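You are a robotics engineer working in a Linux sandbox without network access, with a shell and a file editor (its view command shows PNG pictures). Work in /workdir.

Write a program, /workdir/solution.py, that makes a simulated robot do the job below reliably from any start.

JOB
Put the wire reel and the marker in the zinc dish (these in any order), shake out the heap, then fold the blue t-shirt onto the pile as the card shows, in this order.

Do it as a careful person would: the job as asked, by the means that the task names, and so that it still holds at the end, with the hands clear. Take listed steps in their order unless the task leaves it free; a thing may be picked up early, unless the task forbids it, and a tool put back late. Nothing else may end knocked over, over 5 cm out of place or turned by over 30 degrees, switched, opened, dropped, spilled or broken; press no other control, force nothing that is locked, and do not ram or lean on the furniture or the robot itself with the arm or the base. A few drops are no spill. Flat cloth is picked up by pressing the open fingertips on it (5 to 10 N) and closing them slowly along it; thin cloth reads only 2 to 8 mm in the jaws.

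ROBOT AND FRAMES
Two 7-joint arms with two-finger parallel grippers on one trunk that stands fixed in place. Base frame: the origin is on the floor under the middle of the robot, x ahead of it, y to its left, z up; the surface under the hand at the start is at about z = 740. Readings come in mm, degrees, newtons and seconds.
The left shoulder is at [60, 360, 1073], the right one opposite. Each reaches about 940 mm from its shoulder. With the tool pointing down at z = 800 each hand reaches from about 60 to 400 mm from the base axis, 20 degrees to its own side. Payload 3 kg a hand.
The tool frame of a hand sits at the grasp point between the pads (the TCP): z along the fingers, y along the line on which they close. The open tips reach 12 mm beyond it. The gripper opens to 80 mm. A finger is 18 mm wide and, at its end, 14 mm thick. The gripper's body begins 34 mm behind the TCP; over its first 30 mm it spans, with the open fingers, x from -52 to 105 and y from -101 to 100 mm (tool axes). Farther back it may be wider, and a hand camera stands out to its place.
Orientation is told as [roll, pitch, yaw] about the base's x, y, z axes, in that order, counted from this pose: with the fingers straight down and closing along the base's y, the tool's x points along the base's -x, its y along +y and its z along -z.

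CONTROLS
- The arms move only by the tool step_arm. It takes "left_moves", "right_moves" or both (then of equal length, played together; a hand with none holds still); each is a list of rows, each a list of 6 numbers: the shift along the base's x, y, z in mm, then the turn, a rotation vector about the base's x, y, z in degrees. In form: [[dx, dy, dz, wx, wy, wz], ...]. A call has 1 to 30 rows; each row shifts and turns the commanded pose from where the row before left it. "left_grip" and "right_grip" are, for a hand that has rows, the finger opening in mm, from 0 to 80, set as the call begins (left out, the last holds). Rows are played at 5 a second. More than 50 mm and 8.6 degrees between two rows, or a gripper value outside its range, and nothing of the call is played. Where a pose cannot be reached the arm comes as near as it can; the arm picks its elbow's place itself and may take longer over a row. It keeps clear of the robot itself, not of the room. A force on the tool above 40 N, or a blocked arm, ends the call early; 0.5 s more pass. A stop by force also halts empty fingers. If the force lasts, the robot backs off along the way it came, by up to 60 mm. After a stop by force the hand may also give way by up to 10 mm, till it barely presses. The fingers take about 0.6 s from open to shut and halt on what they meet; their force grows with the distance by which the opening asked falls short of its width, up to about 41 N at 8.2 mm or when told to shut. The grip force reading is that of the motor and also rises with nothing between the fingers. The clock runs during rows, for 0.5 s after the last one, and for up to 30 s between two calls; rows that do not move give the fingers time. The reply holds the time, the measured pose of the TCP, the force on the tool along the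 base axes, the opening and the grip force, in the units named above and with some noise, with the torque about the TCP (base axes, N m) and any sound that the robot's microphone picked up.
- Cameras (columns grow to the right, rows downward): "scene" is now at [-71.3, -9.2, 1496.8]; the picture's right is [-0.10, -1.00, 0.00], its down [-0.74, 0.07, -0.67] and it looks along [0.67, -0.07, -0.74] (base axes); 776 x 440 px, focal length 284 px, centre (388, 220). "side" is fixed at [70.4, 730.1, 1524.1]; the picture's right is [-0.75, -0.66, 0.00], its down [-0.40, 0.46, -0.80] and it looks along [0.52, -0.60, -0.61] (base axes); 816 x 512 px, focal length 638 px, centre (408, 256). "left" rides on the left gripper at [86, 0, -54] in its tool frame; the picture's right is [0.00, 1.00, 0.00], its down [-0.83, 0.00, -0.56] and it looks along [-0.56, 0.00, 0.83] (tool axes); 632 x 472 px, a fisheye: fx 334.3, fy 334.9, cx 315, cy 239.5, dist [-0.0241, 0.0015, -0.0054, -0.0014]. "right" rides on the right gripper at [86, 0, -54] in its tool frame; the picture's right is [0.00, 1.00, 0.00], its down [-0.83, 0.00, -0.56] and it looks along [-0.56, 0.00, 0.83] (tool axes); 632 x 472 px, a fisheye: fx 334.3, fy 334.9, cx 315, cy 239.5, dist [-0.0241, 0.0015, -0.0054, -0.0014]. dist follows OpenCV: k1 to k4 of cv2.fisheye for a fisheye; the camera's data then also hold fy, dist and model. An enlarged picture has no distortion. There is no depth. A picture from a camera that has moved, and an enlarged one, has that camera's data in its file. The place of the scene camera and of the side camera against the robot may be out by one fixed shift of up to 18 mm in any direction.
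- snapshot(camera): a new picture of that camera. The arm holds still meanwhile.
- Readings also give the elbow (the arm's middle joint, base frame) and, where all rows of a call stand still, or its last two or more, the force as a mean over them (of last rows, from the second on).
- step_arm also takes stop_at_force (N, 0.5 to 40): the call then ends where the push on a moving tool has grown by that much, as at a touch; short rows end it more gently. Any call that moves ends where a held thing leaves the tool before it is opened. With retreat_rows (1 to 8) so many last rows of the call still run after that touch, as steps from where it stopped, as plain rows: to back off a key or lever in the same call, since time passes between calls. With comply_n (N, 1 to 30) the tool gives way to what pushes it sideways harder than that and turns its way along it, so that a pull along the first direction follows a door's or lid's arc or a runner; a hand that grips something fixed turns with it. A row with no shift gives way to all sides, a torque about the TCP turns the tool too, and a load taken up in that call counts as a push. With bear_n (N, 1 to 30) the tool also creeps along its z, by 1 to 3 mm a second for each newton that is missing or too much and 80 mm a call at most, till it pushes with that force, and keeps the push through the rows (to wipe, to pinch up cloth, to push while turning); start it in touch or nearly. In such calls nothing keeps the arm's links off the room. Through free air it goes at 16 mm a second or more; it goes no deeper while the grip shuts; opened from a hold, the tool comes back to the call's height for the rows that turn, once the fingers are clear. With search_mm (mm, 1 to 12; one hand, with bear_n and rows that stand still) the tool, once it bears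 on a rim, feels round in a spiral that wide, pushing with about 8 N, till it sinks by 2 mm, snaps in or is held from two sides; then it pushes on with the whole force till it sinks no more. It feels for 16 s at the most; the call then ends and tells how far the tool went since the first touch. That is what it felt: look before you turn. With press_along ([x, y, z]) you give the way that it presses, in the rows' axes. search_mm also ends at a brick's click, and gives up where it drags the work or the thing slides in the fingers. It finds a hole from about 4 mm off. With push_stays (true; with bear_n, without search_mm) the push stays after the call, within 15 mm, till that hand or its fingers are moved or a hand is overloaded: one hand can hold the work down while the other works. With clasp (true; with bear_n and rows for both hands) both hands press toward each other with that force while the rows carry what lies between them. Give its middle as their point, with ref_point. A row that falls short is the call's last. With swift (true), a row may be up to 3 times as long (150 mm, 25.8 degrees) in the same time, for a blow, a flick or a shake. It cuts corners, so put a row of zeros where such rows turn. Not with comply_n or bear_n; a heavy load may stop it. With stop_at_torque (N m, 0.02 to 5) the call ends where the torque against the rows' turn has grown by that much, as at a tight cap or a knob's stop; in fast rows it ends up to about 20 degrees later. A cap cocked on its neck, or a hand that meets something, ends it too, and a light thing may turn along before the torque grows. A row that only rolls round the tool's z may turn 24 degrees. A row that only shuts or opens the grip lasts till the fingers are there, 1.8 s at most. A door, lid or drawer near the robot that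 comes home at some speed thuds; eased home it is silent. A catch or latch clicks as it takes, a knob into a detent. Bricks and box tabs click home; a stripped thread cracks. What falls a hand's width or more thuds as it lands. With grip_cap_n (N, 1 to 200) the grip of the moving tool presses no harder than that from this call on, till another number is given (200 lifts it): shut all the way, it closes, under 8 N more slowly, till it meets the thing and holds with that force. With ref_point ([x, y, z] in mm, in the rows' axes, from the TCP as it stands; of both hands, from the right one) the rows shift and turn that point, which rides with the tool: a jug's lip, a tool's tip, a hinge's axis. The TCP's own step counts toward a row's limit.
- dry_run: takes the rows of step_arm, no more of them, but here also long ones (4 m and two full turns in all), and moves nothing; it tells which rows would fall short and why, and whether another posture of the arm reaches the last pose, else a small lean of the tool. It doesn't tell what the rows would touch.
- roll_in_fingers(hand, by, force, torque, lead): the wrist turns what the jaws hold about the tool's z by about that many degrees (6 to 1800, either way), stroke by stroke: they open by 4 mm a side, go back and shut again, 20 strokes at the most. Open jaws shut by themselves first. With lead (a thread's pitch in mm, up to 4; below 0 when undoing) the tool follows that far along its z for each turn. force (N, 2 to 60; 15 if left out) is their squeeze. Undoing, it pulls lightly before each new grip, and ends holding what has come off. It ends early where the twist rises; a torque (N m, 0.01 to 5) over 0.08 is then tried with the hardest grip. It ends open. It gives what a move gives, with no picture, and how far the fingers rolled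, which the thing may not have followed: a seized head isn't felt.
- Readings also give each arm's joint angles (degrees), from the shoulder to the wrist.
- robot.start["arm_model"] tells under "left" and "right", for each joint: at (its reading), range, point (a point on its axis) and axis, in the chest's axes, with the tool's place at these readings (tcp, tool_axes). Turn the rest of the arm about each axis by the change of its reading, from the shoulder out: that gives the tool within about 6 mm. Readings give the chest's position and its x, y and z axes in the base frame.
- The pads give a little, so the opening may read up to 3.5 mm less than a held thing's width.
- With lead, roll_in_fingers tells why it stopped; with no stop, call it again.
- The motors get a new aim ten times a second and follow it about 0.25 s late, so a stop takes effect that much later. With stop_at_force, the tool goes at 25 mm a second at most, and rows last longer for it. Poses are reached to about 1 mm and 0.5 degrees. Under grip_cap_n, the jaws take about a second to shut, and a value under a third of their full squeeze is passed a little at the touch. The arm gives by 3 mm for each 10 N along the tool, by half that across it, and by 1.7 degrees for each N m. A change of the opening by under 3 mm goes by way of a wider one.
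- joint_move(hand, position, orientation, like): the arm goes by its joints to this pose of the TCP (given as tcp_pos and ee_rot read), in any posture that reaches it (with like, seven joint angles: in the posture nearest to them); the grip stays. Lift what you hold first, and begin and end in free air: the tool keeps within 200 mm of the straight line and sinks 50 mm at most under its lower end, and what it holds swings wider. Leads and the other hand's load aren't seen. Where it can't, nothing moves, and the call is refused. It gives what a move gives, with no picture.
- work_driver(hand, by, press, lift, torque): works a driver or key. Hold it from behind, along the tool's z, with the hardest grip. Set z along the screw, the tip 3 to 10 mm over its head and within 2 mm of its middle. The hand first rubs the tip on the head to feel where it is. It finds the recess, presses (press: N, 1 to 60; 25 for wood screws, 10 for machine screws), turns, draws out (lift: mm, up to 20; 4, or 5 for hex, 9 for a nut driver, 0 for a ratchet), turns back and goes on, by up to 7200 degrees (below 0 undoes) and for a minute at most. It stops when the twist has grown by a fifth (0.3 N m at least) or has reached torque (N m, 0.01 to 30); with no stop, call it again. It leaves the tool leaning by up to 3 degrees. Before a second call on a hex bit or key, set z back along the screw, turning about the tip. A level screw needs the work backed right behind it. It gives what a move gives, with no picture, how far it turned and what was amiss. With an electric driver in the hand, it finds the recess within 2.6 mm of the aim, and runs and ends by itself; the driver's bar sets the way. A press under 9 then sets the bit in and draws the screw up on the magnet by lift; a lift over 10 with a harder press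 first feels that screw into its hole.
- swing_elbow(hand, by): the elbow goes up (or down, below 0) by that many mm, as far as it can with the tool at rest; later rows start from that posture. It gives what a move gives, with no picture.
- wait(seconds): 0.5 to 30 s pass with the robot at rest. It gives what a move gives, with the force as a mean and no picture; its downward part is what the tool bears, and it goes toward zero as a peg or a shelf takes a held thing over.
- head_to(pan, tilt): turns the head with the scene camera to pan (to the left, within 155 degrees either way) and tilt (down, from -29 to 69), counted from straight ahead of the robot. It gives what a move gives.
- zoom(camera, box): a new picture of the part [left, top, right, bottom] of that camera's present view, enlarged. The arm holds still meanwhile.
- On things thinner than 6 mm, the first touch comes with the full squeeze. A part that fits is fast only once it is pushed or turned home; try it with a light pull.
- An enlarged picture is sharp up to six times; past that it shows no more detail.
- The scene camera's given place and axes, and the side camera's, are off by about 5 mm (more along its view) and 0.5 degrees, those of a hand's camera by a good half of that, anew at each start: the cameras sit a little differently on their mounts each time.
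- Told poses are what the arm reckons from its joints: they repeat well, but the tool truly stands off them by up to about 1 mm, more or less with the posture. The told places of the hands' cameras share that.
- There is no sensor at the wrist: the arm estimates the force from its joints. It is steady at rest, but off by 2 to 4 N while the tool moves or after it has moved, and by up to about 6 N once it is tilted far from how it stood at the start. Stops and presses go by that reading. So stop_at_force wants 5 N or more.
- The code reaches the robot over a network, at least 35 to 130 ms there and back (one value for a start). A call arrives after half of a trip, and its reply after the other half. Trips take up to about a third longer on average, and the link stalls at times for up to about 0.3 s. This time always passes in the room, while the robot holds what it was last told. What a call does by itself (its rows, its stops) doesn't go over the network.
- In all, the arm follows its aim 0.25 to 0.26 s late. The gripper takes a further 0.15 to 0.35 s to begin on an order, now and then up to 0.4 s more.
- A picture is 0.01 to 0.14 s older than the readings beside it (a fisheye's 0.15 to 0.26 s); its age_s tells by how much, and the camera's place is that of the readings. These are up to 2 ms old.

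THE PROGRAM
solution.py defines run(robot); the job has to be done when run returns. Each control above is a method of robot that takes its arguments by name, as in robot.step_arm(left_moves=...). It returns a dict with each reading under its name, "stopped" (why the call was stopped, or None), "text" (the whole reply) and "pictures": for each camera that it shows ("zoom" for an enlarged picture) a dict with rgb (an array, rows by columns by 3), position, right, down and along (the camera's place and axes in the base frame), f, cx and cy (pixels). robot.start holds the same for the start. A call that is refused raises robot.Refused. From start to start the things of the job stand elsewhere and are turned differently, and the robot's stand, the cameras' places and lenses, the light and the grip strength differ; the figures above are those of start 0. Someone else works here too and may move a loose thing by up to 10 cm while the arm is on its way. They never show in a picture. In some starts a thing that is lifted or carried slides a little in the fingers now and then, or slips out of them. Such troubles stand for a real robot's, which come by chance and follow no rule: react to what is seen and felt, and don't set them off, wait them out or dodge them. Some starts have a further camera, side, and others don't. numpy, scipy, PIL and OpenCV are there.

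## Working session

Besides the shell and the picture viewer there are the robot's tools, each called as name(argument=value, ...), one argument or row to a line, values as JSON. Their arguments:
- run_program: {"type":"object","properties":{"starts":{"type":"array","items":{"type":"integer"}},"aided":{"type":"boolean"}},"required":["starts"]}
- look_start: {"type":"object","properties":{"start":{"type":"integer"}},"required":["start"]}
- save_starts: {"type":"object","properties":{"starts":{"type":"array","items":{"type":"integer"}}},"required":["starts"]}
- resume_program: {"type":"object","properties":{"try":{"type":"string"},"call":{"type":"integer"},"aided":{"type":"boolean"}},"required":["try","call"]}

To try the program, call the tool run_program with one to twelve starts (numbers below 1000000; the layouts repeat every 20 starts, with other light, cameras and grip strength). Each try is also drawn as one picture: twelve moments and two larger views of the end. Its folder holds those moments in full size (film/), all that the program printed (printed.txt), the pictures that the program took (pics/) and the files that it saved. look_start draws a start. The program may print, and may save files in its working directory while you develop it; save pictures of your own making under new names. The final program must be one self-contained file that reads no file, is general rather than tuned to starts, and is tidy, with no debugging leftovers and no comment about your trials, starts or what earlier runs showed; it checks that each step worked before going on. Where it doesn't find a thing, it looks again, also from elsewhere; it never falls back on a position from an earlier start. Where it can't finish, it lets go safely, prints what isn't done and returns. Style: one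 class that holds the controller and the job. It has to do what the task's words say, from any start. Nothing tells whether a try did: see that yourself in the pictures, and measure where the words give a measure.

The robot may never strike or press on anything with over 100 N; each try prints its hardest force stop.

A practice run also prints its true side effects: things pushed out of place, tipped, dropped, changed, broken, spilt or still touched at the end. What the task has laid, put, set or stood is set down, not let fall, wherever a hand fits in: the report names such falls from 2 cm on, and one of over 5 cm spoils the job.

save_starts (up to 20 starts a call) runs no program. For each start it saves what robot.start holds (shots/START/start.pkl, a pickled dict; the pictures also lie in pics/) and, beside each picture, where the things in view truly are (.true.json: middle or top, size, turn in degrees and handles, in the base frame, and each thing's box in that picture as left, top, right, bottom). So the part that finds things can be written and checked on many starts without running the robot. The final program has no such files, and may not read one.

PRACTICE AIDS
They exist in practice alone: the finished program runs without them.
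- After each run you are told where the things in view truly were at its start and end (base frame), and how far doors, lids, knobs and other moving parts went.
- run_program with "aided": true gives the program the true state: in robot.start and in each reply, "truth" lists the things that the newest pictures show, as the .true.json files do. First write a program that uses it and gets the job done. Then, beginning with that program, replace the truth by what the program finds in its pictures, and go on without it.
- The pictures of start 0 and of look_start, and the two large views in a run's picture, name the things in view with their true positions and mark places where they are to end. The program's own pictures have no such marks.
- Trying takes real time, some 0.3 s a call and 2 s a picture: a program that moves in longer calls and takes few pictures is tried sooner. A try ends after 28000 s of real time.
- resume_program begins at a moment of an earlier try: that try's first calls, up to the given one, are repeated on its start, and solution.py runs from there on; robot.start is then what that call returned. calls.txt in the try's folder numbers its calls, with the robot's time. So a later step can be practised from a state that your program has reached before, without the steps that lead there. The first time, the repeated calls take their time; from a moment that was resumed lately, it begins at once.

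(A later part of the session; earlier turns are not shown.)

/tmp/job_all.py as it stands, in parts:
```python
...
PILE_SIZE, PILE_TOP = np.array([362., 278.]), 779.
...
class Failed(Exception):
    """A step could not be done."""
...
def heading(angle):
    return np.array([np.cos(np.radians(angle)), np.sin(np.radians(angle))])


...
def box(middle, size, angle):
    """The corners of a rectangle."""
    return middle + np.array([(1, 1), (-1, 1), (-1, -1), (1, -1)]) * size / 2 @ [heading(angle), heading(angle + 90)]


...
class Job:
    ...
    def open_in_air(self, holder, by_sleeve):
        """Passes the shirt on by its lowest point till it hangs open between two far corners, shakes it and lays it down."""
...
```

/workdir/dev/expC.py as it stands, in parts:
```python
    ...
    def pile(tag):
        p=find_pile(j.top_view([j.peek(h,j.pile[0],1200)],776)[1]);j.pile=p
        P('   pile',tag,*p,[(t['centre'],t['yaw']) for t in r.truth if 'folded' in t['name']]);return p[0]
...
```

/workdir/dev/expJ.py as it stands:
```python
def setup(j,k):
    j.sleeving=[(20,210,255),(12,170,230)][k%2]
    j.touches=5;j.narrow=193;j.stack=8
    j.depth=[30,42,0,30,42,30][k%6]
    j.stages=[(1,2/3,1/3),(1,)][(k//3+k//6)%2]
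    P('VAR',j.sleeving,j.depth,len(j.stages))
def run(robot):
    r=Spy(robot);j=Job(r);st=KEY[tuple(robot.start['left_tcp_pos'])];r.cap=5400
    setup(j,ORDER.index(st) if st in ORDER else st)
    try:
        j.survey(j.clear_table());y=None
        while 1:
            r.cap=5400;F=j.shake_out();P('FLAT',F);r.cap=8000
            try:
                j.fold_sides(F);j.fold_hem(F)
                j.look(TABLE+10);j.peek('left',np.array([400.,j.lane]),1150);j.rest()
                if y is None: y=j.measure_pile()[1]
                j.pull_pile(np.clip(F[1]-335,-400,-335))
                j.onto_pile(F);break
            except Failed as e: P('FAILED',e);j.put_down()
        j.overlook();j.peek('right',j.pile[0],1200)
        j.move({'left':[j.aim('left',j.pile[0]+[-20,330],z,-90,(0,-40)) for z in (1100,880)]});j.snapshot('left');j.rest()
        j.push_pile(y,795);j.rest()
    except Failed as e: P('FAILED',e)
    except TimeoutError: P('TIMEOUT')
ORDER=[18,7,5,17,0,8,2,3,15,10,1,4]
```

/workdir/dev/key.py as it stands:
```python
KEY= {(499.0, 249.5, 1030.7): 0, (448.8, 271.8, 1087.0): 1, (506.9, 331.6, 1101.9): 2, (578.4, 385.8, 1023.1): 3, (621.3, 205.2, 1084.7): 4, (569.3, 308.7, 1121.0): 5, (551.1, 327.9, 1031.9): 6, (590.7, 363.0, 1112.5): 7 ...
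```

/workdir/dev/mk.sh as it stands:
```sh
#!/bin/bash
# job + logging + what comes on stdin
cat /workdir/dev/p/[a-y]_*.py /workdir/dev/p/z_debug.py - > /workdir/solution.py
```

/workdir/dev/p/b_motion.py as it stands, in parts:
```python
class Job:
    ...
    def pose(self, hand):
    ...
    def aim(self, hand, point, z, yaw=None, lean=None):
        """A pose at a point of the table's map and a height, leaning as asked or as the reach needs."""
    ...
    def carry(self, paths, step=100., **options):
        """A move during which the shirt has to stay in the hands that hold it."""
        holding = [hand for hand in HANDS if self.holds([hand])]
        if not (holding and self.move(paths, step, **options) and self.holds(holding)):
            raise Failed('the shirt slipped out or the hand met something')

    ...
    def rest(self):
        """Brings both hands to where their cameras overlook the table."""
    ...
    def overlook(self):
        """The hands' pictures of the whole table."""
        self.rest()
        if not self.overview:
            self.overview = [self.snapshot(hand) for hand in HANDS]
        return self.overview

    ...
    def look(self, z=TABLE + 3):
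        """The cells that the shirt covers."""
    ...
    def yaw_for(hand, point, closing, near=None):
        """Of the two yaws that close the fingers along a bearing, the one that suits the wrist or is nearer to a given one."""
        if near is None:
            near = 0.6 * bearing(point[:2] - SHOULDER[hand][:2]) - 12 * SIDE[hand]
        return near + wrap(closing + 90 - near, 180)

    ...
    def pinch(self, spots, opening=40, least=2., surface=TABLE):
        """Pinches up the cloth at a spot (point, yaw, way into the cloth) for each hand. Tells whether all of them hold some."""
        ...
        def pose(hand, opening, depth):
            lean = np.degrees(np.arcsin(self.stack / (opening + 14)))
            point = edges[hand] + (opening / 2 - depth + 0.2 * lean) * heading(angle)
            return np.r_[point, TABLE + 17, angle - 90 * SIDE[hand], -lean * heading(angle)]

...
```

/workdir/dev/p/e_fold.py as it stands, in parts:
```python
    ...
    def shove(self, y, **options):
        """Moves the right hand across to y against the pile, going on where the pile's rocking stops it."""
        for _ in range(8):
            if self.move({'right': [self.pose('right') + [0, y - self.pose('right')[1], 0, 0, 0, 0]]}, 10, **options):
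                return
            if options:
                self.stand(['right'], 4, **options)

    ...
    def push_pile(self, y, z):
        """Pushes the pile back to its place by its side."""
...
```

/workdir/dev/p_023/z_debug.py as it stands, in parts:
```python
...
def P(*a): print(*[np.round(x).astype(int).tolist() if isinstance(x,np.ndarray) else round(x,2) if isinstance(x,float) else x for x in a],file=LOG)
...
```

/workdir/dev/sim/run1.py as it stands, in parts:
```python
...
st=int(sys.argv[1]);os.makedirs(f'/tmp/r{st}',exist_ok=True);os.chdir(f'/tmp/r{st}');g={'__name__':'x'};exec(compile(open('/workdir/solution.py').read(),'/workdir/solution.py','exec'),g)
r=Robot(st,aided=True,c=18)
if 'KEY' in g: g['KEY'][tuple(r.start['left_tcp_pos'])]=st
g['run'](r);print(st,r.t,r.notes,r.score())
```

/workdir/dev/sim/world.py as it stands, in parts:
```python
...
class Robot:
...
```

```bash
cd /workdir/runs; grep -h '   flat' 023_start*/log.txt | cut -c1-150 | head -40; cd /tmp; grep -v '^#' r7/log.txt | grep -v 'shirt [0-9]' | sed -n 58,96p | cut -c1-250; grep -n 'pull_pile' r7/log.txt | head -30 | cut -c1-200
```

```text
   flat [181, 1, -1] [442, 450, 456] 1.0 -1.48 -1.32 7.07
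   flat [159, -1, 0] [454, 458, 460] 1.0 -1.05 -0.92 4.26
   flat [169, -32, 7] [472, 476, 478] 1.0 -0.0 -1.12 4.36
   flat [179, -8, 1] [464, 468, 470] 0.0 -0.62 -0.63 4.54
   flat [167, 8, -4] [456, 460, 462] 0.67 -0.97 -0.72 4.76
   flat [181, 10, 0] [450, 452, 456] 1.0 0.06 0.05 3.29
   flat [183, -8, -1] [466, 468, 468] 1.0 -0.32 -0.26 3.93
   flat [168, 12, 0] [452, 456, 460] 1.0 0.48 0.9 6.21
   flat [199, -2, -2] [444, 452, 456] 1.0 -1.45 -0.94 6.49
   flat [184, 2, 1] [448, 458, 462] 1.0 -0.59 -0.44 5.92
   flat [206, -8, 2] [438, 442, 448] 1.0 1.85 1.68 10.27
   flat [178, -2, -1] [458, 460, 462] 1.0 -0.99 -0.58 4.97
   fits 284481 0
   flat [175, -33, 5] [470, 472, 476] 1.0 -0.08 -0.67 3.65
FLAT [175, -33, 5]
      edges 1 [225, 223, 225, 225, 223, 225, 225]
      edges -1 [239, 241, 241, 241, 243, 243, 243]
   scale [236, -236] [223, -241]
   sleeve left 256.86 171.24
      edges 1 [119, 120, 120, 119, 117, 0, 0, 0, 0, 0, 0, 0]
      edges -1 [227, 235, 241, 247, 249, 255, 257, 259, 260, 235, 239, 239]
   excess -4.61 -6.45 [73, 171]
   sleeve right -239.12 228.86
      edges 1 [121, 120, 120, 119, 117, 120, 138, 127, 123, 121, 132, 145]
      edges -1 [140, 147, 151, 153, 145, 141, 145, 146, 0, 0, 0, 0]
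   excess 2.31 3.23 [-91, 229]
   corner left [239, 628] [240, 653]
   corner right [-225, 628] [-243, 644]
   strip [118, 130, 130, 128, 132, 132, 138, 142, 138, 136, 136, 138, 136, 138, 136] [-128, -132, -134, -138, -140, -140, -142, -146, -144, -142, -136, -134, -136, -134, -134]
   draw_in right [-145, 360]
   strip [118, 130, 130, 124, 128, 124, 132, 134, 132, 132, 130, 134, 134, 136, 136] [-128, -132, -134, -136, -140, -140, -136, -140, -140, -138, -136, -134, -136, -134, -136]
   draw_in right [-140, 360]
   strip [118, 128, 124, 120, 122, 118, 128, 128, 128, 130, 128, 132, 134, 136, 136] [-130, -132, -134, -138, -140, -144, -140, -142, -144, -140, -138, -136, -136, -134, -136]
   draw_in right [-143, 340]
   strip [118, 128, 122, 120, 120, 122, 128, 126, 126, 126, 128, 130, 134, 136, 136] [-128, -132, -138, -138, -140, -138, -142, -146, -144, -142, -138, -136, -138, -134, -136]
   draw_in right [-145, 350]
   strip [118, 126, 120, 118, 114, 118, 122, 124, 122, 124, 126, 130, 132, 132, 134] [-130, -134, -138, -138, -140, -138, -144, -148, -146, -142, -138, -140, -138, -136, -136]
   draw_in right [-147, 350]
   strip [118, 126, 118, 118, 114, 118, 120, 122, 120, 122, 124, 128, 132, 132, 134] [-130, -134, -138, -138, -140, -140, -144, -148, -146, -144, -140, -140, -140, -136, -138]
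   hem [110, 663] [-116, 663]
      fold [365, 365, 367, 367, 365, 367, 369, 371, 371, 0, 0, 0]
   skew 7.53
   pile [469, -559] [357, 282] 0.0
   pile [469, -559] [358, 282] 0.0
   pile [468, -558] [360, 285] 0.26
   pile [467, -558] [357, 285] 0.25
   pile [467, -558] [357, 285] 0.33
   pile [467, -558] [357, 285] 0.26
   pile [467, -558] [357, 285] 0.32
FAILED the pile could not be pulled into reach
   fits 86762 0
520:#372 t468.1|79 pull_pile 5  r:479,-559,803 F-1,1,0 w70.0 r[0,20,0] q[3,25,-25,130,4,45,-25]
521:#373 t470.4|79 pull_pile 8  r:479,-559,793 F-2,0,9 w70.0 r[0,20,0] q[2,26,-24,130,4,44,-25]
522:#374 t475.0|79 shove<pull_pile 20  r:479,-360,769 F0,0,0 w70.0 r[0,20,0] q[5,24,-4,137,3,39,-2]
523:#375 t476.1|79 pull_pile 2  r:479,-360,889 F0,1,1 w70.0 r[0,20,0] q[5,6,-5,138,1,56,0]
527:#378 t479.5|79 pull_pile 6  r:478,-558,803 F1,0,0 w70.0 r[0,20,0] q[-6,24,-16,131,-2,45,-21]
528:#379 t481.7|79 pull_pile 8  r:478,-558,793 F0,2,6 w70.0 r[0,20,0] q[-7,25,-16,130,-1,44,-21]
529:#380 t486.4|79 shove<pull_pile 20  r:478,-360,769 F0,-2,0 w70.0 r[0,20,0] q[2,24,-2,137,1,39,-1]
530:#381 t487.5|79 pull_pile 2  r:478,-360,889 F0,1,1 w70.0 r[0,20,0] q[2,6,-2,138,0,56,0]
534:#384 t490.9|80 pull_pile 6  r:477,-558,803 F-1,1,0 w70.0 r[0,20,0] q[-8,23,-14,131,-3,45,-20]
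535:#385 t493.1|80 pull_pile 8  r:477,-558,793 F1,2,9 w70.0 r[0,20,0] q[-9,25,-14,131,-2,44,-20]
536:#386 t497.8|80 shove<pull_pile 20  r:477,-360,769 F0,-2,1 w70.0 r[0,20,0] q[2,24,-1,138,1,39,-1]
537:#387 t498.9|80 pull_pile 2  r:477,-360,889 F1,1,0 w70.0 r[0,20,0] q[2,6,-2,139,0,55,0]
541:#390 t502.3|80 pull_pile 6  r:477,-558,803 F0,1,2 w70.0 r[0,20,0] q[-9,23,-14,131,-3,45,-20]
542:#391 t504.5|80 pull_pile 8  r:477,-558,793 F0,0,6 w70.0 r[0,20,0] q[-9,25,-14,131,-3,44,-20]
543:#392 t509.2|80 shove<pull_pile 20  r:477,-360,769 F0,0,-1 w70.0 r[0,20,0] q[2,24,-1,137,1,39,-1]
544:#393 t510.2|80 pull_pile 2  r:477,-360,889 F0,0,-2 w70.0 r[0,20,0] q[2,6,-2,138,0,55,0]
548:#396 t513.6|80 pull_pile 6  r:477,-558,803 F-3,1,-2 w70.0 r[0,20,0] q[-9,23,-14,131,-3,45,-20]
549:#397 t515.9|80 pull_pile 8  r:477,-558,793 F0,0,6 w70.0 r[0,20,0] q[-9,25,-14,131,-3,44,-20]
550:#398 t520.6|80 shove<pull_pile 20  r:477,-360,769 F1,-1,-2 w70.0 r[0,20,0] q[2,24,-1,138,1,39,-1]
551:#399 t521.6|80 pull_pile 2  r:477,-360,889 F-2,1,-1 w70.0 r[0,20,0] q[2,6,-2,139,0,55,0]
555:#402 t525.0|80 pull_pile 6  r:477,-558,803 F0,1,1 w70.0 r[0,20,0] q[-9,23,-14,131,-3,45,-20]
556:#403 t527.3|80 pull_pile 8  r:477,-558,793 F-2,-1,7 w70.0 r[0,20,0] q[-9,25,-14,131,-3,44,-20]
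557:#404 t532.0|81 shove<pull_pile 20  r:477,-360,769 F0,0,-1 w70.0 r[0,20,0] q[2,24,-1,137,1,39,-1]
558:#405 t533.0|81 pull_pile 2  r:477,-360,889 F-1,1,-2 w70.0 r[0,20,0] q[2,6,-2,138,0,55,0]
```

```bash
cd /workdir/dev; diff p_023/d_unfold.py p/d_unfold.py; grep -n 'pile' sim/world.py | cut -c1-260
```

```text
40c40,44
<         if np.linalg.norm(point - SHOULDER[hand][:2]) > 850:
---
>         beyond = np.linalg.norm(edge - SHOULDER[hand][:2], axis=1) > 858
>         nearest = edge[np.argmin(np.linalg.norm(edge - point, axis=1) + 1e3 * beyond)]
>         if np.linalg.norm(nearest - point) < 120:
>             point = nearest
>         else:
63c67
<         for approach, above, deep in ((80, self.above, 12), (50, 45, 18), (108, 60, 18), (70, 110, 25)):
---
>         for approach, above, deep in ((80, 25, 12), (50, 45, 18), (108, 60, 18), (70, 110, 25)):
88,90c92,98
<         A twist turns the cloth between the hands toward the robot."""
<         self.carry({hand: [self.aim(hand, (x, y) + side * span / 2 * heading(90 + turn), z, turn - side * (90 + twist)) for x, y, z, turn in way]
<                     for hand, side in SIDE.items()}, step, **options)
---
>         A twist turns the cloth between the hands toward the robot. At a narrow span the wrists lean apart."""
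>         paths = {}
>         for hand, side in SIDE.items():
>             poses = np.array([self.aim(hand, (x, y) + side * span / 2 * heading(90 + turn), z, turn - side * (90 + twist)) for x, y, z, turn in way])
>             poses[:, 5] = -side * np.maximum(-side * poses[:, 5], (215 - span) / 6)
>             paths[hand] = poses
>         self.carry(paths, step, **options)
115c123
<     def lay(self, start, end, y, top, bottom, twist=0., curve=1.35):
---
>     def lower(self, start, end, y, top, bottom, twist=0., curve=1.35):
117,121c125,137
<         span = self.span()
<         start = min(start, SHOULDER['left'][0] + np.sqrt(915 ** 2 - (top - SHOULDER['left'][2]) ** 2 - (abs(y) - span / 2 + SHOULDER['left'][1]) ** 2))
<         self.sweep(span, [(start, y, max(top, self.pose('left')[2]), 0)], 70, twist, pause=3)
<         self.sweep(span, [(start + (end - start) * t, y, top + (bottom - top) * t ** curve, 0) for t in np.linspace(0, 1, 15)], 120, twist)
<         self.slip_off(HANDS, unit([end - start, 0]))
---
>         self.sweep(self.span(), [(start + (end - start) * t, y, top + (bottom - top) * t ** curve, 0) for t in np.linspace(0, 1, 15)], 120, twist)
> 
>     def farthest(self, y, z):
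>         """The largest x to which both hands can take what they hold."""
>         shoulder = SHOULDER['left']
>         return shoulder[0] + np.sqrt(915 ** 2 - (z - shoulder[2]) ** 2 - (abs(y) - self.span() / 2 + shoulder[1]) ** 2)
> 
>     def lay(self, start, end, top, bottom, twist=0.):
>         """Lays the hanging shirt down in the lane, toward the robot, and lets go of it."""
>         start = min(start, self.farthest(self.lane, top))
>         self.sweep(self.span(), [(start, self.lane, max(top, self.pose('left')[2]), 0)], 70, twist, pause=3)
>         self.lower(start, end, self.lane, top, bottom, twist)
>         self.slip_off(HANDS, heading(180))
135c151
<                     return self.lay(860, 300, self.lane, TABLE + 505, TABLE + 60)
---
>                     return self.lay(860, 300, TABLE + 505, TABLE + 60)
142,145c158,159
<         hold_u, twist, untwist = self.holding
<         hold_v = np.interp(hold_u, *HALF_SHIRT[2:6].T) + 17
<         slope = np.interp(hold_u, [200, 240], [20, 34])
<         spots = sorted(((place(collar, (side * hold_u, hold_v)), collar[2] - slope * side) for side in (1, -1)), key=lambda spot: -spot[0][1])
---
>         hold = HALF_SHIRT[4] + [-1, 17]
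>         spots = sorted(((place(collar, hold * [side, 1]), collar[2] - 25 * side) for side in (1, -1)), key=lambda spot: -spot[0][1])
152c166
<         self.spread(span - 6, twist)
---
>         self.spread(span - 6, 25)
154,155c168
<         self.snapshot('scene')
<         self.lay(940, COLLAR_X + 12 + hold_v, self.lane, TABLE + SHIRT_LENGTH - hold_v + 30, TABLE + 22, untwist)
---
>         self.lay(940, COLLAR_X + 12 + hold[1], TABLE + SHIRT_LENGTH - hold[1] + 30, TABLE + 22, 11)
169c182
<         if collar > 0.9 and np.median(widths) > 2 * HALF_WIDTH - 36 and crook < 24 and abs(frame[2]) < 6 \
---
>         if collar > 0.9 and np.median(widths) > 2 * HALF_WIDTH - 36 and crook < 24 and abs(frame[2]) < 8 \
205c218
<             self.move({hand: [self.aim(hand, (x, self.lane + 130 * SIDE[hand]), z) for x, z in [(720, 1300)] * int(high) + [(450, 850)]] for hand in hands})
---
>             self.move({hand: [self.aim(hand, (x, self.lane + 40 + 120 * SIDE[hand]), z) for x, z in [(720, 1300)] * int(high) + [(450, 850)]] for hand in hands})
74:        s.pile=np.array([g.uniform(451,473),g.uniform(-576,-552)+off,760]);s.pR=rz(g.uniform(-1,2));s.dish=np.array([763,-525+off,744.])
76:        s.fixed=[box([640,-110+off,700],[400,640,42]),box(s.pile,[186,143,21],s.pR),box([640,-800+off,1000],[600,50,500]),box([1110,0,1000],[50,1200,600]),box([-40,0,700],[200,600,42]),box([640,900+off,700],[400,330,42]),box([677,470+off,760],[85,85,30])]
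86:        M+=cube(s.pile+[8,0,-10],[180,143,10],s.pR,BLUE)+cube(s.pile+[-9,0,9],[177,143,9.5],s.pR,BLUE)
87:        P,T,A=quad(s.pile+s.pR@[-186,143,19],s.pR@[354,0,0],s.pR@[0,-286,0],BLUE,20);L=(P-s.pile)@s.pR;M.append((P,T,np.c_[-L[:,1],186-L[:,0],L[:,0]*0+1,L[:,0]*0+1]))
100:        L=(p-s.pile)@s.pR
241:            o['truth']=[dict(name=n,centre=b['p'].tolist(),yaw=np.degrees(np.arctan2(b['R'][1,0],b['R'][0,0]))) for n,b in s.obj.items()]+[dict(name='odds dish',top=s.dish.tolist()),dict(name='folded blue t-shirt',centre=(s.pile+[0,0,9]).tolist(),yaw=-90+n
287:        L=(s.c.P[:,:3]-s.pile)@s.pR;lo,hi=L.min(0),L.max(0);N=s.c.N[np.hypot(s.c.UV[:,0],s.c.UV[:,1]-200)<40,2].mean()
288:        return dict(far=round(hi[0]-186),near=round(-186-lo[0]),left=round(hi[1]-143),right=round(-143-lo[1]),top=round(hi[2]-19),printup=round(-float(N),1),neck=((s.at(0,22)-s.pile)@s.pR)[:2].round().tolist(),indish=[bool(abs(o['p']-s.dish)[:2].max()<60) 
```

```bash
cd /workdir/dev/sim; cat pk.py u3.py | cut -c1-260; sed -n 66,112p world.py | cut -c1-240
```

```text
from ex import *
def fold(P,pt,n,R,z0=742):
    n=unit(n);d=(P[:,:2]-pt)@n;rho=np.maximum(R-(P[:,2]-z0),1.5);m=d>0;th=np.minimum(d/rho,np.pi)
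    x=rho*np.sin(th)-np.maximum(d-np.pi*rho,0);P[m,:2]+=np.outer(x-d,n)[m];P[m,2]=(z0+R-rho*np.cos(th))[m]
def settle(r,t=.8):
    C=r.c;C.O[:]=C.P;d=C.damp;C.damp=1-25*DT;r.awake=9;r.wait(t);C.damp=d;r.awake=1;r.wait(.5)
def packet(st=18,c=16,top=(135,135),hem=(135,135),L=340,do_hem=True):
    r=Robot(st,c=c,flat=(520,0,180,1));C=r.c;C.keep=4;C.cmax=.3;P=C.P[:,:3].astype(float)
    P[:,2]=742.1+TH/2+C.UV[:,2]*TH/2*(-1 if FLIP else 1)
    for k,s in enumerate((1,-1)):
        a,b=np.array([180,s*(top[k]-4.)]),np.array([860,s*(hem[k]-4.)]);t=b-a
        fold(P,a-[0,s*(8+k*8)],np.array([-t[1],t[0]])*s,11+k*6.);C.P[:,:3]=P;settle(r,.5);P=C.P[:,:3].astype(float)
    if do_hem:
        fold(P,np.array([180+L-22,0]),[1,0],P[:,2].max()-742+10);C.P[:,:3]=P;settle(r,1.)
    return r
FLIP=True
def prep(r):
    j=clear(r);j.robot=r;d=-340-r.pile[1];r.pile[1]+=d;r.pile[0]=465;r.fixed[1]=box_(r.pile,[186,143,21],r.pR);j.pile=(r.pile[:2]-[12,0],np.array([345,275]),0)
    P_=r.room[0];k=(P_[:,0]<670)&(P_[:,2]>739)&(P_[:,2]<780)&(np.arange(len(P_))>len(P_)-900)&(P_[:,1]<-300+r.off)&(P_[:,0]>250);P_[k,1]+=d
    return j
def widths(r):
    P=r.c.P;return [(round(P[m,1].max()-r.pile[1]),round(P[m,1].min()-r.pile[1])) for x in (-150,-75,0,75,140) for m in [abs(P[:,0]-r.pile[0]-x)<22] if m.any()]
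def hangview(r,at,n=200):
    c=dict(position=np.array(at)+[-6000,0,0],right=np.array([0,-1.,0]),down=np.array([0,0,-1.]),along=np.array([1.,0,0]),f=6000*n/500,cx=n/2,cy=n/2)
    room=r.room;r.room=join([quad([1060,-750,0],[0,2500,0],[0,0,2500],(215,150,130))]);im=r.render(c,(n,n),False);r.room=room
    return (255*(im.clip(0,255)/255)**.6).astype(np.uint8)[:,:,::-1].copy()
def tv(r,at,n=200): return (255*(r.view(at=at,half=250,n=n)[:,int(.15*n):int(1.15*n)]/255)**.6).astype(np.uint8)
if __name__=='__main__':
  ims=[]
  for cfg in eval(sys.argv[2]):
    span,top,hem,c,outer=cfg
    r=packet(c=c,top=(top,top),hem=(hem,hem));j=prep(r);ims.append(tv(r,(360,0,740)))
    far=r.c.P[:,0].max();back=np.array([-1.,0])
    j.pinch({h:(np.array([far-12,SIDE[h]*span/2]),-90*SIDE[h],back) for h in HANDS},44,2.,TABLE+10)
    if outer:
        for h in HANDS:
            i,a,b,t0=r.pin[h];k=abs(r.c.UV[i,0])<top;r.pin[h]=(i[k],a[k],b[k],t0)
    length=far-180;x=far-10
    j.sweep(span,[(x-10,0,850,0),(x-70,0,1020,0),(x-100,0,PILE_TOP+length+35,0)],70);r.wait(1)
    ims.append(hangview(r,(x-100,0,980)));hc=[round(r.at(s*245,680)[1]) for s in (1,-1)]
    near=r.pile[0]-length/2
    j.lay(near+length+15,near+28,r.pile[1],PILE_TOP+length-20,PILE_TOP+42,curve=1.2);r.wait(1)
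    ims.append(tv(r,(465,-340,740)));s=r.score();print(cfg,hc,widths(r),s['far'],s['near'],s['top'],s['printup'],flush=True)
  cv2.imwrite(f'/workdir/dev/out/a{sys.argv[1]}.png',sheet(ims,6))
from ex import *
ims=[];V=int(os.environ.get('V',0));g={**G};exec(open('../expG.py').read(),g)
for st in map(int,sys.argv[2:]):
    t0=time.time();r=Robot(st,c=18,flat=eval(os.environ.get('FLAT','None')));j=clear(r);j.robot=T=Trace(r,V);g['setup'](j,st);row=[]
    look=j.look
    def spy(*a):
        m=look(*a)
        if (not a or a[0]<760) and (r.t>10 or 'FLAT' in os.environ): row.append(edges(r,200))
        return m
    j.look=spy
    try:
        F=j.shake_out();print(st,F,round(r.t));r.c.keep=4;r.c.cmax=.3
        j.fold_sides(F);j.fold_hem(F);m=j.look(750)
        d=min(j.lane-320,-350)-r.pile[1];r.pile[1]+=d;r.fixed[1]=box_(r.pile,[186,143,21],r.pR);j.pile=(r.pile[:2]-[12,0],np.array([345,275]),0)
        P_=r.room[0];k=(P_[:,0]<670)&(P_[:,2]>739)&(P_[:,2]<780)&(np.arange(len(P_))>len(P_)-900)&(P_[:,1]<-300+r.off)&(P_[:,0]>250);P_[k,1]+=d
        j.onto_pile(F,m);r.wait(1);row.append(edges(r,200));print(r.score(),r.t)
    except Failed as e: print(st,'FAILED',e,round(r.t))
    ims+=(row[-12:]+[row[0]*0]*12)[:6 if len(row)<7 else 12];print(round(time.time()-t0),'s')
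cv2.imwrite(f'/workdir/dev/out/a{sys.argv[1]}.png',sheet(T.film[:36],9) if V else sheet(ims,6))
        s.arm={h:Arm(h) for h in HS};s.q={h:np.radians(d[h+'_joint angles']) for h in HS}
        s.p={};s.R={}
        for h in HS: s.p[h],s.R[h]=s.arm[h].fk(s.q[h])[:2]
        s.w={h:80. for h in HS};s.want=dict(s.w);s.pin={h:None for h in HS};s.held={h:None for h in HS};s.F={h:np.zeros(3) for h in HS};s.closing={h:None for h in HS}
        s.pan,s.tilt=d['head pan, tilt'];s.f=g.uniform(264,361);s.gain=g.uniform(.75,1.2)*g.uniform(.95,1.05,3)
        v=g.normal(size=3);s.err={'scene':(v/np.linalg.norm(v)*g.uniform(0,18)+g.normal(0,3,3),rv(g.normal(0,.005,3)))}
        for h in HS: s.err[h]=(g.normal(0,1.6,3),rv(g.normal(0,.003,3)))
        s.obj={n:dict(p=np.array(tr.get(n,{'centre':p})['centre'],float),R=rz(tr.get(n,{'yaw':80})['yaw']),h=np.array(hh)) for n,p,hh in(('wire reel',[400,170+off,754],[24,24,14]),('marker',[420,-290+off,749],[55,9,9]))}
        s.pile=np.array([g.uniform(451,473),g.uniform(-576,-552)+off,760]);s.pR=rz(g.uniform(-1,2));s.dish=np.array([763,-525+off,744.])
        s.c=C=Cloth(c=c);C.keep=0;C.cmax=.06;C.mu=.45;s.awake=0
        s.fixed=[box([640,-110+off,700],[400,640,42]),box(s.pile,[186,143,21],s.pR),box([640,-800+off,1000],[600,50,500]),box([1110,0,1000],[50,1200,600]),box([-40,0,700],[200,600,42]),box([640,900+off,700],[400,330,42]),box([677,470+off,76
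        if flat is not None:
            x,y,a,face=flat;C.P[:,:3]=np.c_[340-C.UV[:,1],-C.UV[:,0]*face,C.P[:,2]*0]@rz(a).T+[x,y,742.1]
        else: s.heap(start,np.array(tr['blue t-shirt']['centre'][:2]))
        C.O[:]=C.P;normals(C.P,C.N,C.n,C.T,C.TU,len(C.T))
        o=off;M=[quad([240,-750+o,740],[800,0,0],[0,1280,0],(150,110,89),40),quad([1060,-750+o,0],[0,2500,0],[0,0,2500],(215,150,130)),quad([-500,-752+o,0],[1560,0,0],[0,0,2500],(190,130,112)),quad([-500,-750+o,0],[1560,0,0],[0,2500,0],(70,
           quad([-300,-520,740],[460,0,0],[0,1040,0],(62,60,58)),quad([240,530+o,740],[800,0,0],[0,1200,0],(100,93,88)),quad([840,-700+o,742],[0,390,0],[120,0,280],(235,220,190)),quad([400,594+o,750],[320,0,0],[0,240,0],(225,170,90))]
        for k in range(4): M.append(quad([840+52+6,-400+o-k*85,742+135],[0,45,0],[25,0,60],(66,74,90)))
        M+=cube(np.array([677,470+o,760]),[85,85,30],rz(20),(190,70,60))+cube(s.dish-[0,0,2],[67,82,2],np.eye(3),(140,135,130))
        for a in(1,-1): M+=cube(s.dish+[a*66,0,10],[1,82,12],np.eye(3),(150,145,140))+cube(s.dish+[0,a*81,10],[67,1,12],np.eye(3),(150,145,140))
        M+=cube(s.pile+[8,0,-10],[180,143,10],s.pR,BLUE)+cube(s.pile+[-9,0,9],[177,143,9.5],s.pR,BLUE)
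        P,T,A=quad(s.pile+s.pR@[-186,143,19],s.pR@[354,0,0],s.pR@[0,-286,0],BLUE,20);L=(P-s.pile)@s.pR;M.append((P,T,np.c_[-L[:,1],186-L[:,0],L[:,0]*0+1,L[:,0]*0+1]))
        s.room=join(M);s.start=s.reply();s.start['arm_model']=MODEL;s.start['pictures']={c:s.picture(c) for c in('scene',)+HS}
    def heap(s,start,xy):
        C=s.c;f=f'/workdir/dev/sim/heap{start%40}.npy'
        if not os.path.exists(f):
            g=np.random.default_rng(start%40);C.P[:,:3]=np.c_[C.UV[:,0],C.UV[:,1],C.P[:,2]*0+1400];p=np.argsort(np.linalg.norm(C.UV-C.UV[g.integers(C.n)],axis=1))[:4]
            C.P[:,:2]-=C.P[p,:2].mean(0);C.O[:]=C.P;B=box([0,0,700],[900,900,42]);a=C.P[p,:3].copy();C.damp=1-4*DT;ph=g.uniform(0,7,2)
            for k in range(230): z=max(0,k-70)/160;C.advance(24,B,p,a+[40*np.sin(z*9+ph[0])*min(1,z*5),40*np.sin(z*7+ph[1])*min(1,z*5),400-990*z] if k else a+[0,0,0]) if k else C.P.__iadd__(np.array([0,0,400,0],f32)) is None or C.O.__iadd__
            for k in range(30): C.advance(24,B)
            P=C.P[:,:3].copy();P[:,:2]-=(P[:,:2].max(0)+P[:,:2].min(0))/2;P[:,:2]*=np.minimum(1,220/np.ptp(P[:,:2],axis=0));P[:,2]=742+(P[:,2]-742)*140/(P[:,2].max()-742);np.save(f,P);C.damp=1-.8*DT
        C.P[:,:3]=np.load(f)+[*xy,0]
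    def under(s,p,cloth=True):
        z=740 if 240<p[0]<1040 or p[0]<160 else 0
        L=(p-s.pile)@s.pR
        if abs(L[0])<190 and abs(L[1])<147: z=779
        if cloth:
            m=(np.hypot(*(s.c.P[:,:2]-p[:2]).T)<20)&(s.c.P[:,2]<p[2]+10);z+=min(14,m.sum()/6.4*2)
        return z
    def floor(s,h,p,R):
        """lowest height of the TCP"""
        w=s.w[h]/2;tips=np.array([[a*9,b*(w+e),12] for a in(1,-1) for b in(1,-1) for e in(0,10)]+[[a,b,-34] for a in(-40,40) for b in(-100,100)]+[[105,0,-54]])@R.T
        t=tips[tips[:,2].argmin()];return s.under(p+t*[1,0,0])-t[2]
    def tick(s,pose):
        C=s.c;B=list(s.fixed);pins=[];tg=[]
        for h in HS:
            p0=s.p[h]
```

```bash
cd /workdir/dev; python3 - <<'E'
s=open('p/e_fold.py').read()
s+='''
    def off_pile(self):
        """Takes the shirt off the pile by a shoulder, away from the dish, and opens it out."""
        point = self.pile[0] + [110, -60]
        if not self.pinch({'right': (point, self.yaw_for('right', point, 90), heading(150))}, 50, 2., PILE_TOP + 18):
            raise Failed('the shirt is neither on the table nor on the pile')
        self.carry({'right': [self.aim('right', point - [60, -20], 960), self.aim('right', (450, point[1] + 160), 1300)]})
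        self.open_in_air('right', False)
'''
open('p/e_fold.py','w').write(s)
s=open('expJ.py').read()
s=s.replace("""        j.push_pile(y,795);j.rest()
""","""        j.push_pile(y,795);j.overlook();P('DONE')
        if time.time()-r.t0<5000 and ORDER.index(st)%2==0: r.cap=time.time()-r.t0+900;j.off_pile();j.look()
""")
open('expJ.py','w').write(s)
s=open('sim/run1.py').read()
s=s.replace("r=Robot(st,aided=True,c=18)","r=Robot(st,aided=True,c=18,flat=eval(os.environ.get('FLAT','None')))")
s=s.replace("g['run'](r)","""shove=g['Job'].shove
def shove2(j,y,**o):
    y0=j.pose('right')[1];fx=r.fixed[1];P_=r.room[0];k=(abs(P_[:,0]-r.pile[0])<195)&(abs(P_[:,1]-r.pile[1])<152)&(P_[:,2]>739)&(P_[:,2]<781)&(np.arange(len(P_))>len(P_)-900)
    d=y-y0 if o else y-21-139-r.pile[1]
    on=(abs(r.c.P[:,1]-r.pile[1])<190)&(r.c.P[:,2]>775);
    if not o: r.c.P[:,1]+=d*(on.mean()>.5);r.c.O[:]=r.c.P
    P_[k,1]+=d;r.pile[1]+=d;r.fixed[1]=box(r.pile,[186,143,21],r.pR);shove(j,y,**{})
g['Job'].shove=shove2
if 'FLAT' in os.environ:
    ff=g['Job'].flat_frame
    def ff2(j,m):
        r.c.keep=4;r.c.cmax=.3;return ff(j,m)
    g['Job'].flat_frame=ff2
    for o in r.obj.values(): o['p']=r.dish+[0,0,10]
    g['Job'].clear_table=lambda j:(r.dish[:2],90)
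g['run'](r)""")
open('sim/run1.py','w').write(s)
E
cat expJ.py key.py | ./mk.sh; cd sim; export OMP_NUM_THREADS=1; (time FLAT="(520,0,180,1)" timeout 550 python3 run1.py 18) > /tmp/o18 2>&1 & (time FLAT="(520,0,180,-1)" timeout 550 python3 run1.py 5) > /tmp/o5 2>&1; wait; cat /tmp/o18 /tmp/o5; for s in 18 5; do grep -v '^#' /tmp/r$s/log.txt | grep -v 'shirt [0-9]' | grep -v 'edges\|strip' | cut -c1-200 | tail -42; echo; done
```

```text
18 758.1119999996588 [] {'far': 11, 'near': 45, 'left': 892, 'right': -449, 'top': -12, 'printup': -1.0, 'neck': [-215.0, 347.0], 'indish': [True, True]}

real	2m29.695s
user	2m27.799s
sys	0m0.535s

real	9m10.013s
user	9m5.705s
sys	0m0.393s
   grab right [570, -109]
   lowest 999.0 [623, -9, 999] 2.63
   sag -16.0 606.6 606.6
   diagonal 616.57 194490
   fits 194275 681
   collar [624, -195, 152] 0.9060859
   fits 287512 0
   flat [174, -4, 2] [468, 472, 476] 1.0 -0.88 -0.99 4.93
FLAT [174, -4, 2]
   scale [238, -236] [241, -229]
   sleeve left 266.25 252.87
   excess 6.17 8.64 [64, 253]
   excess -2.9 -4.06 [55, 253]
   sleeve right -236.78 254.79
   excess 13.25 18.55 [-93, 255]
   excess 3.17 4.43 [-75, 255]
   corner left [235, 617] [216, 659]
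   corner right [-143, 644] [-235, 644]
   corner right [-177, 180] [-177, 180]
   draw_in left [172, 120]
   draw_in left [146, 400]
   draw_in left [152, 370]
   draw_in left [152, 370]
   hem [124, 663] [-110, 663]
      fold [0, 341, 341, 343, 341, 339, 337, 337, 339, 341, 339, 339]
   skew -3.34
   pile [460, -661] [359, 283] 0.66
   pile [460, -661] [360, 283] 0.64
   pile [460, -331] [360, 283] 0.6
   packet [104, 357] [-86, 364] [148, 146, 154, 164, 158, 156, 156, 154, 150, 148] [-144, -142, -144, -144, -146, -142, -138, -136, -134, -136]
   near 280.01 370.35 655.36
   pile [455, -326] [367, 300] 1.64
   pile [455, -658] [368, 302] 2.27
DONE
   lowest 987.38 [612, 32, 1003] 5.75
   sag 134.0 602.7 642.67
   sag 134.0 642.6 642.67
   diagonal 612.67 60219
   lowest 885.0 [537, 48, 946] 0.54
   sag 134.0 664.0 703.94
   sag 134.0 703.9 703.94
   diagonal 673.94 116244

   flat [186, -1, 0] [486, 488, 488] 1.0 -0.18 -0.47 2.37
FLAT [186, -1, 0]
   scale [244, -244] [253, -238]
   sleeve left 326.43 212.9
   excess -2.8 -3.92 [4, 213]
   sleeve right -318.64 213.72
   excess 13.32 18.64 [-11, 214]
   excess 1.58 2.21 [7, 214]
   corner left [150, 663] [240, 658]
   corner right [-139, 631] [-244, 631]
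   draw_in right [-141, 260]
   draw_in right [-148, 210]
   draw_in right [-142, 170]
   draw_in right [-149, 150]
   draw_in right [-154, 120]
   hem [118, 659] [-108, 666]
      fold [0, 375, 375, 375, 375, 375, 375, 375, 375, 375, 375, 375]
   skew 0.0
   pile [467, -556] [359, 282] -1.25
   pile [467, -556] [358, 282] -1.14
   pile [467, -328] [359, 282] -1.25
   packet [106, 366] [-104, 368] [144, 142, 144, 146, 156, 158, 156, 154, 152, 150] [-158, -158, -154, -156, -156, -152, -152, -150, -150, -154]
   near 287.83 377.34 670.17
   pile [462, -328] [375, 315] 0.0
   pile [462, -556] [377, 313] 0.84
DONE
   lowest 1023.62 [593, 19, 1012] 0.2
   sag 173.0 593.2 633.34
   sag 173.0 633.4 633.34
   diagonal 603.34 47781
   lowest 941.43 [583, -16, 946] 2.28
   sag 173.0 659.2 699.2
   sag 173.0 699.2 699.2
   diagonal 669.2 65061
   lowest 999.07 [598, -57, 996] 3.02
   sag -55.0 611.8 611.8
   diagonal 621.79 34227
   lowest 1052.82 [622, 3, 1033] 2.09
   sag -55.0 573.0 573.0
   diagonal 582.87 5193
   lowest 1085.57 [577, -11, 1106] 1.82
   lowest 1193.64 [638, -9, 1209] 12.41
```

```bash
cd /workdir/dev; sed -i 's/5400/5200/g; s/r.cap=8000/r.cap=7700/' expJ.py; cat expJ.py key.py | ./mk.sh; python3 -c "import ast;ast.parse(open('/workdir/solution.py').read())"; rm -rf p_027; cp -r p p_027
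```

```text
(no output)
```

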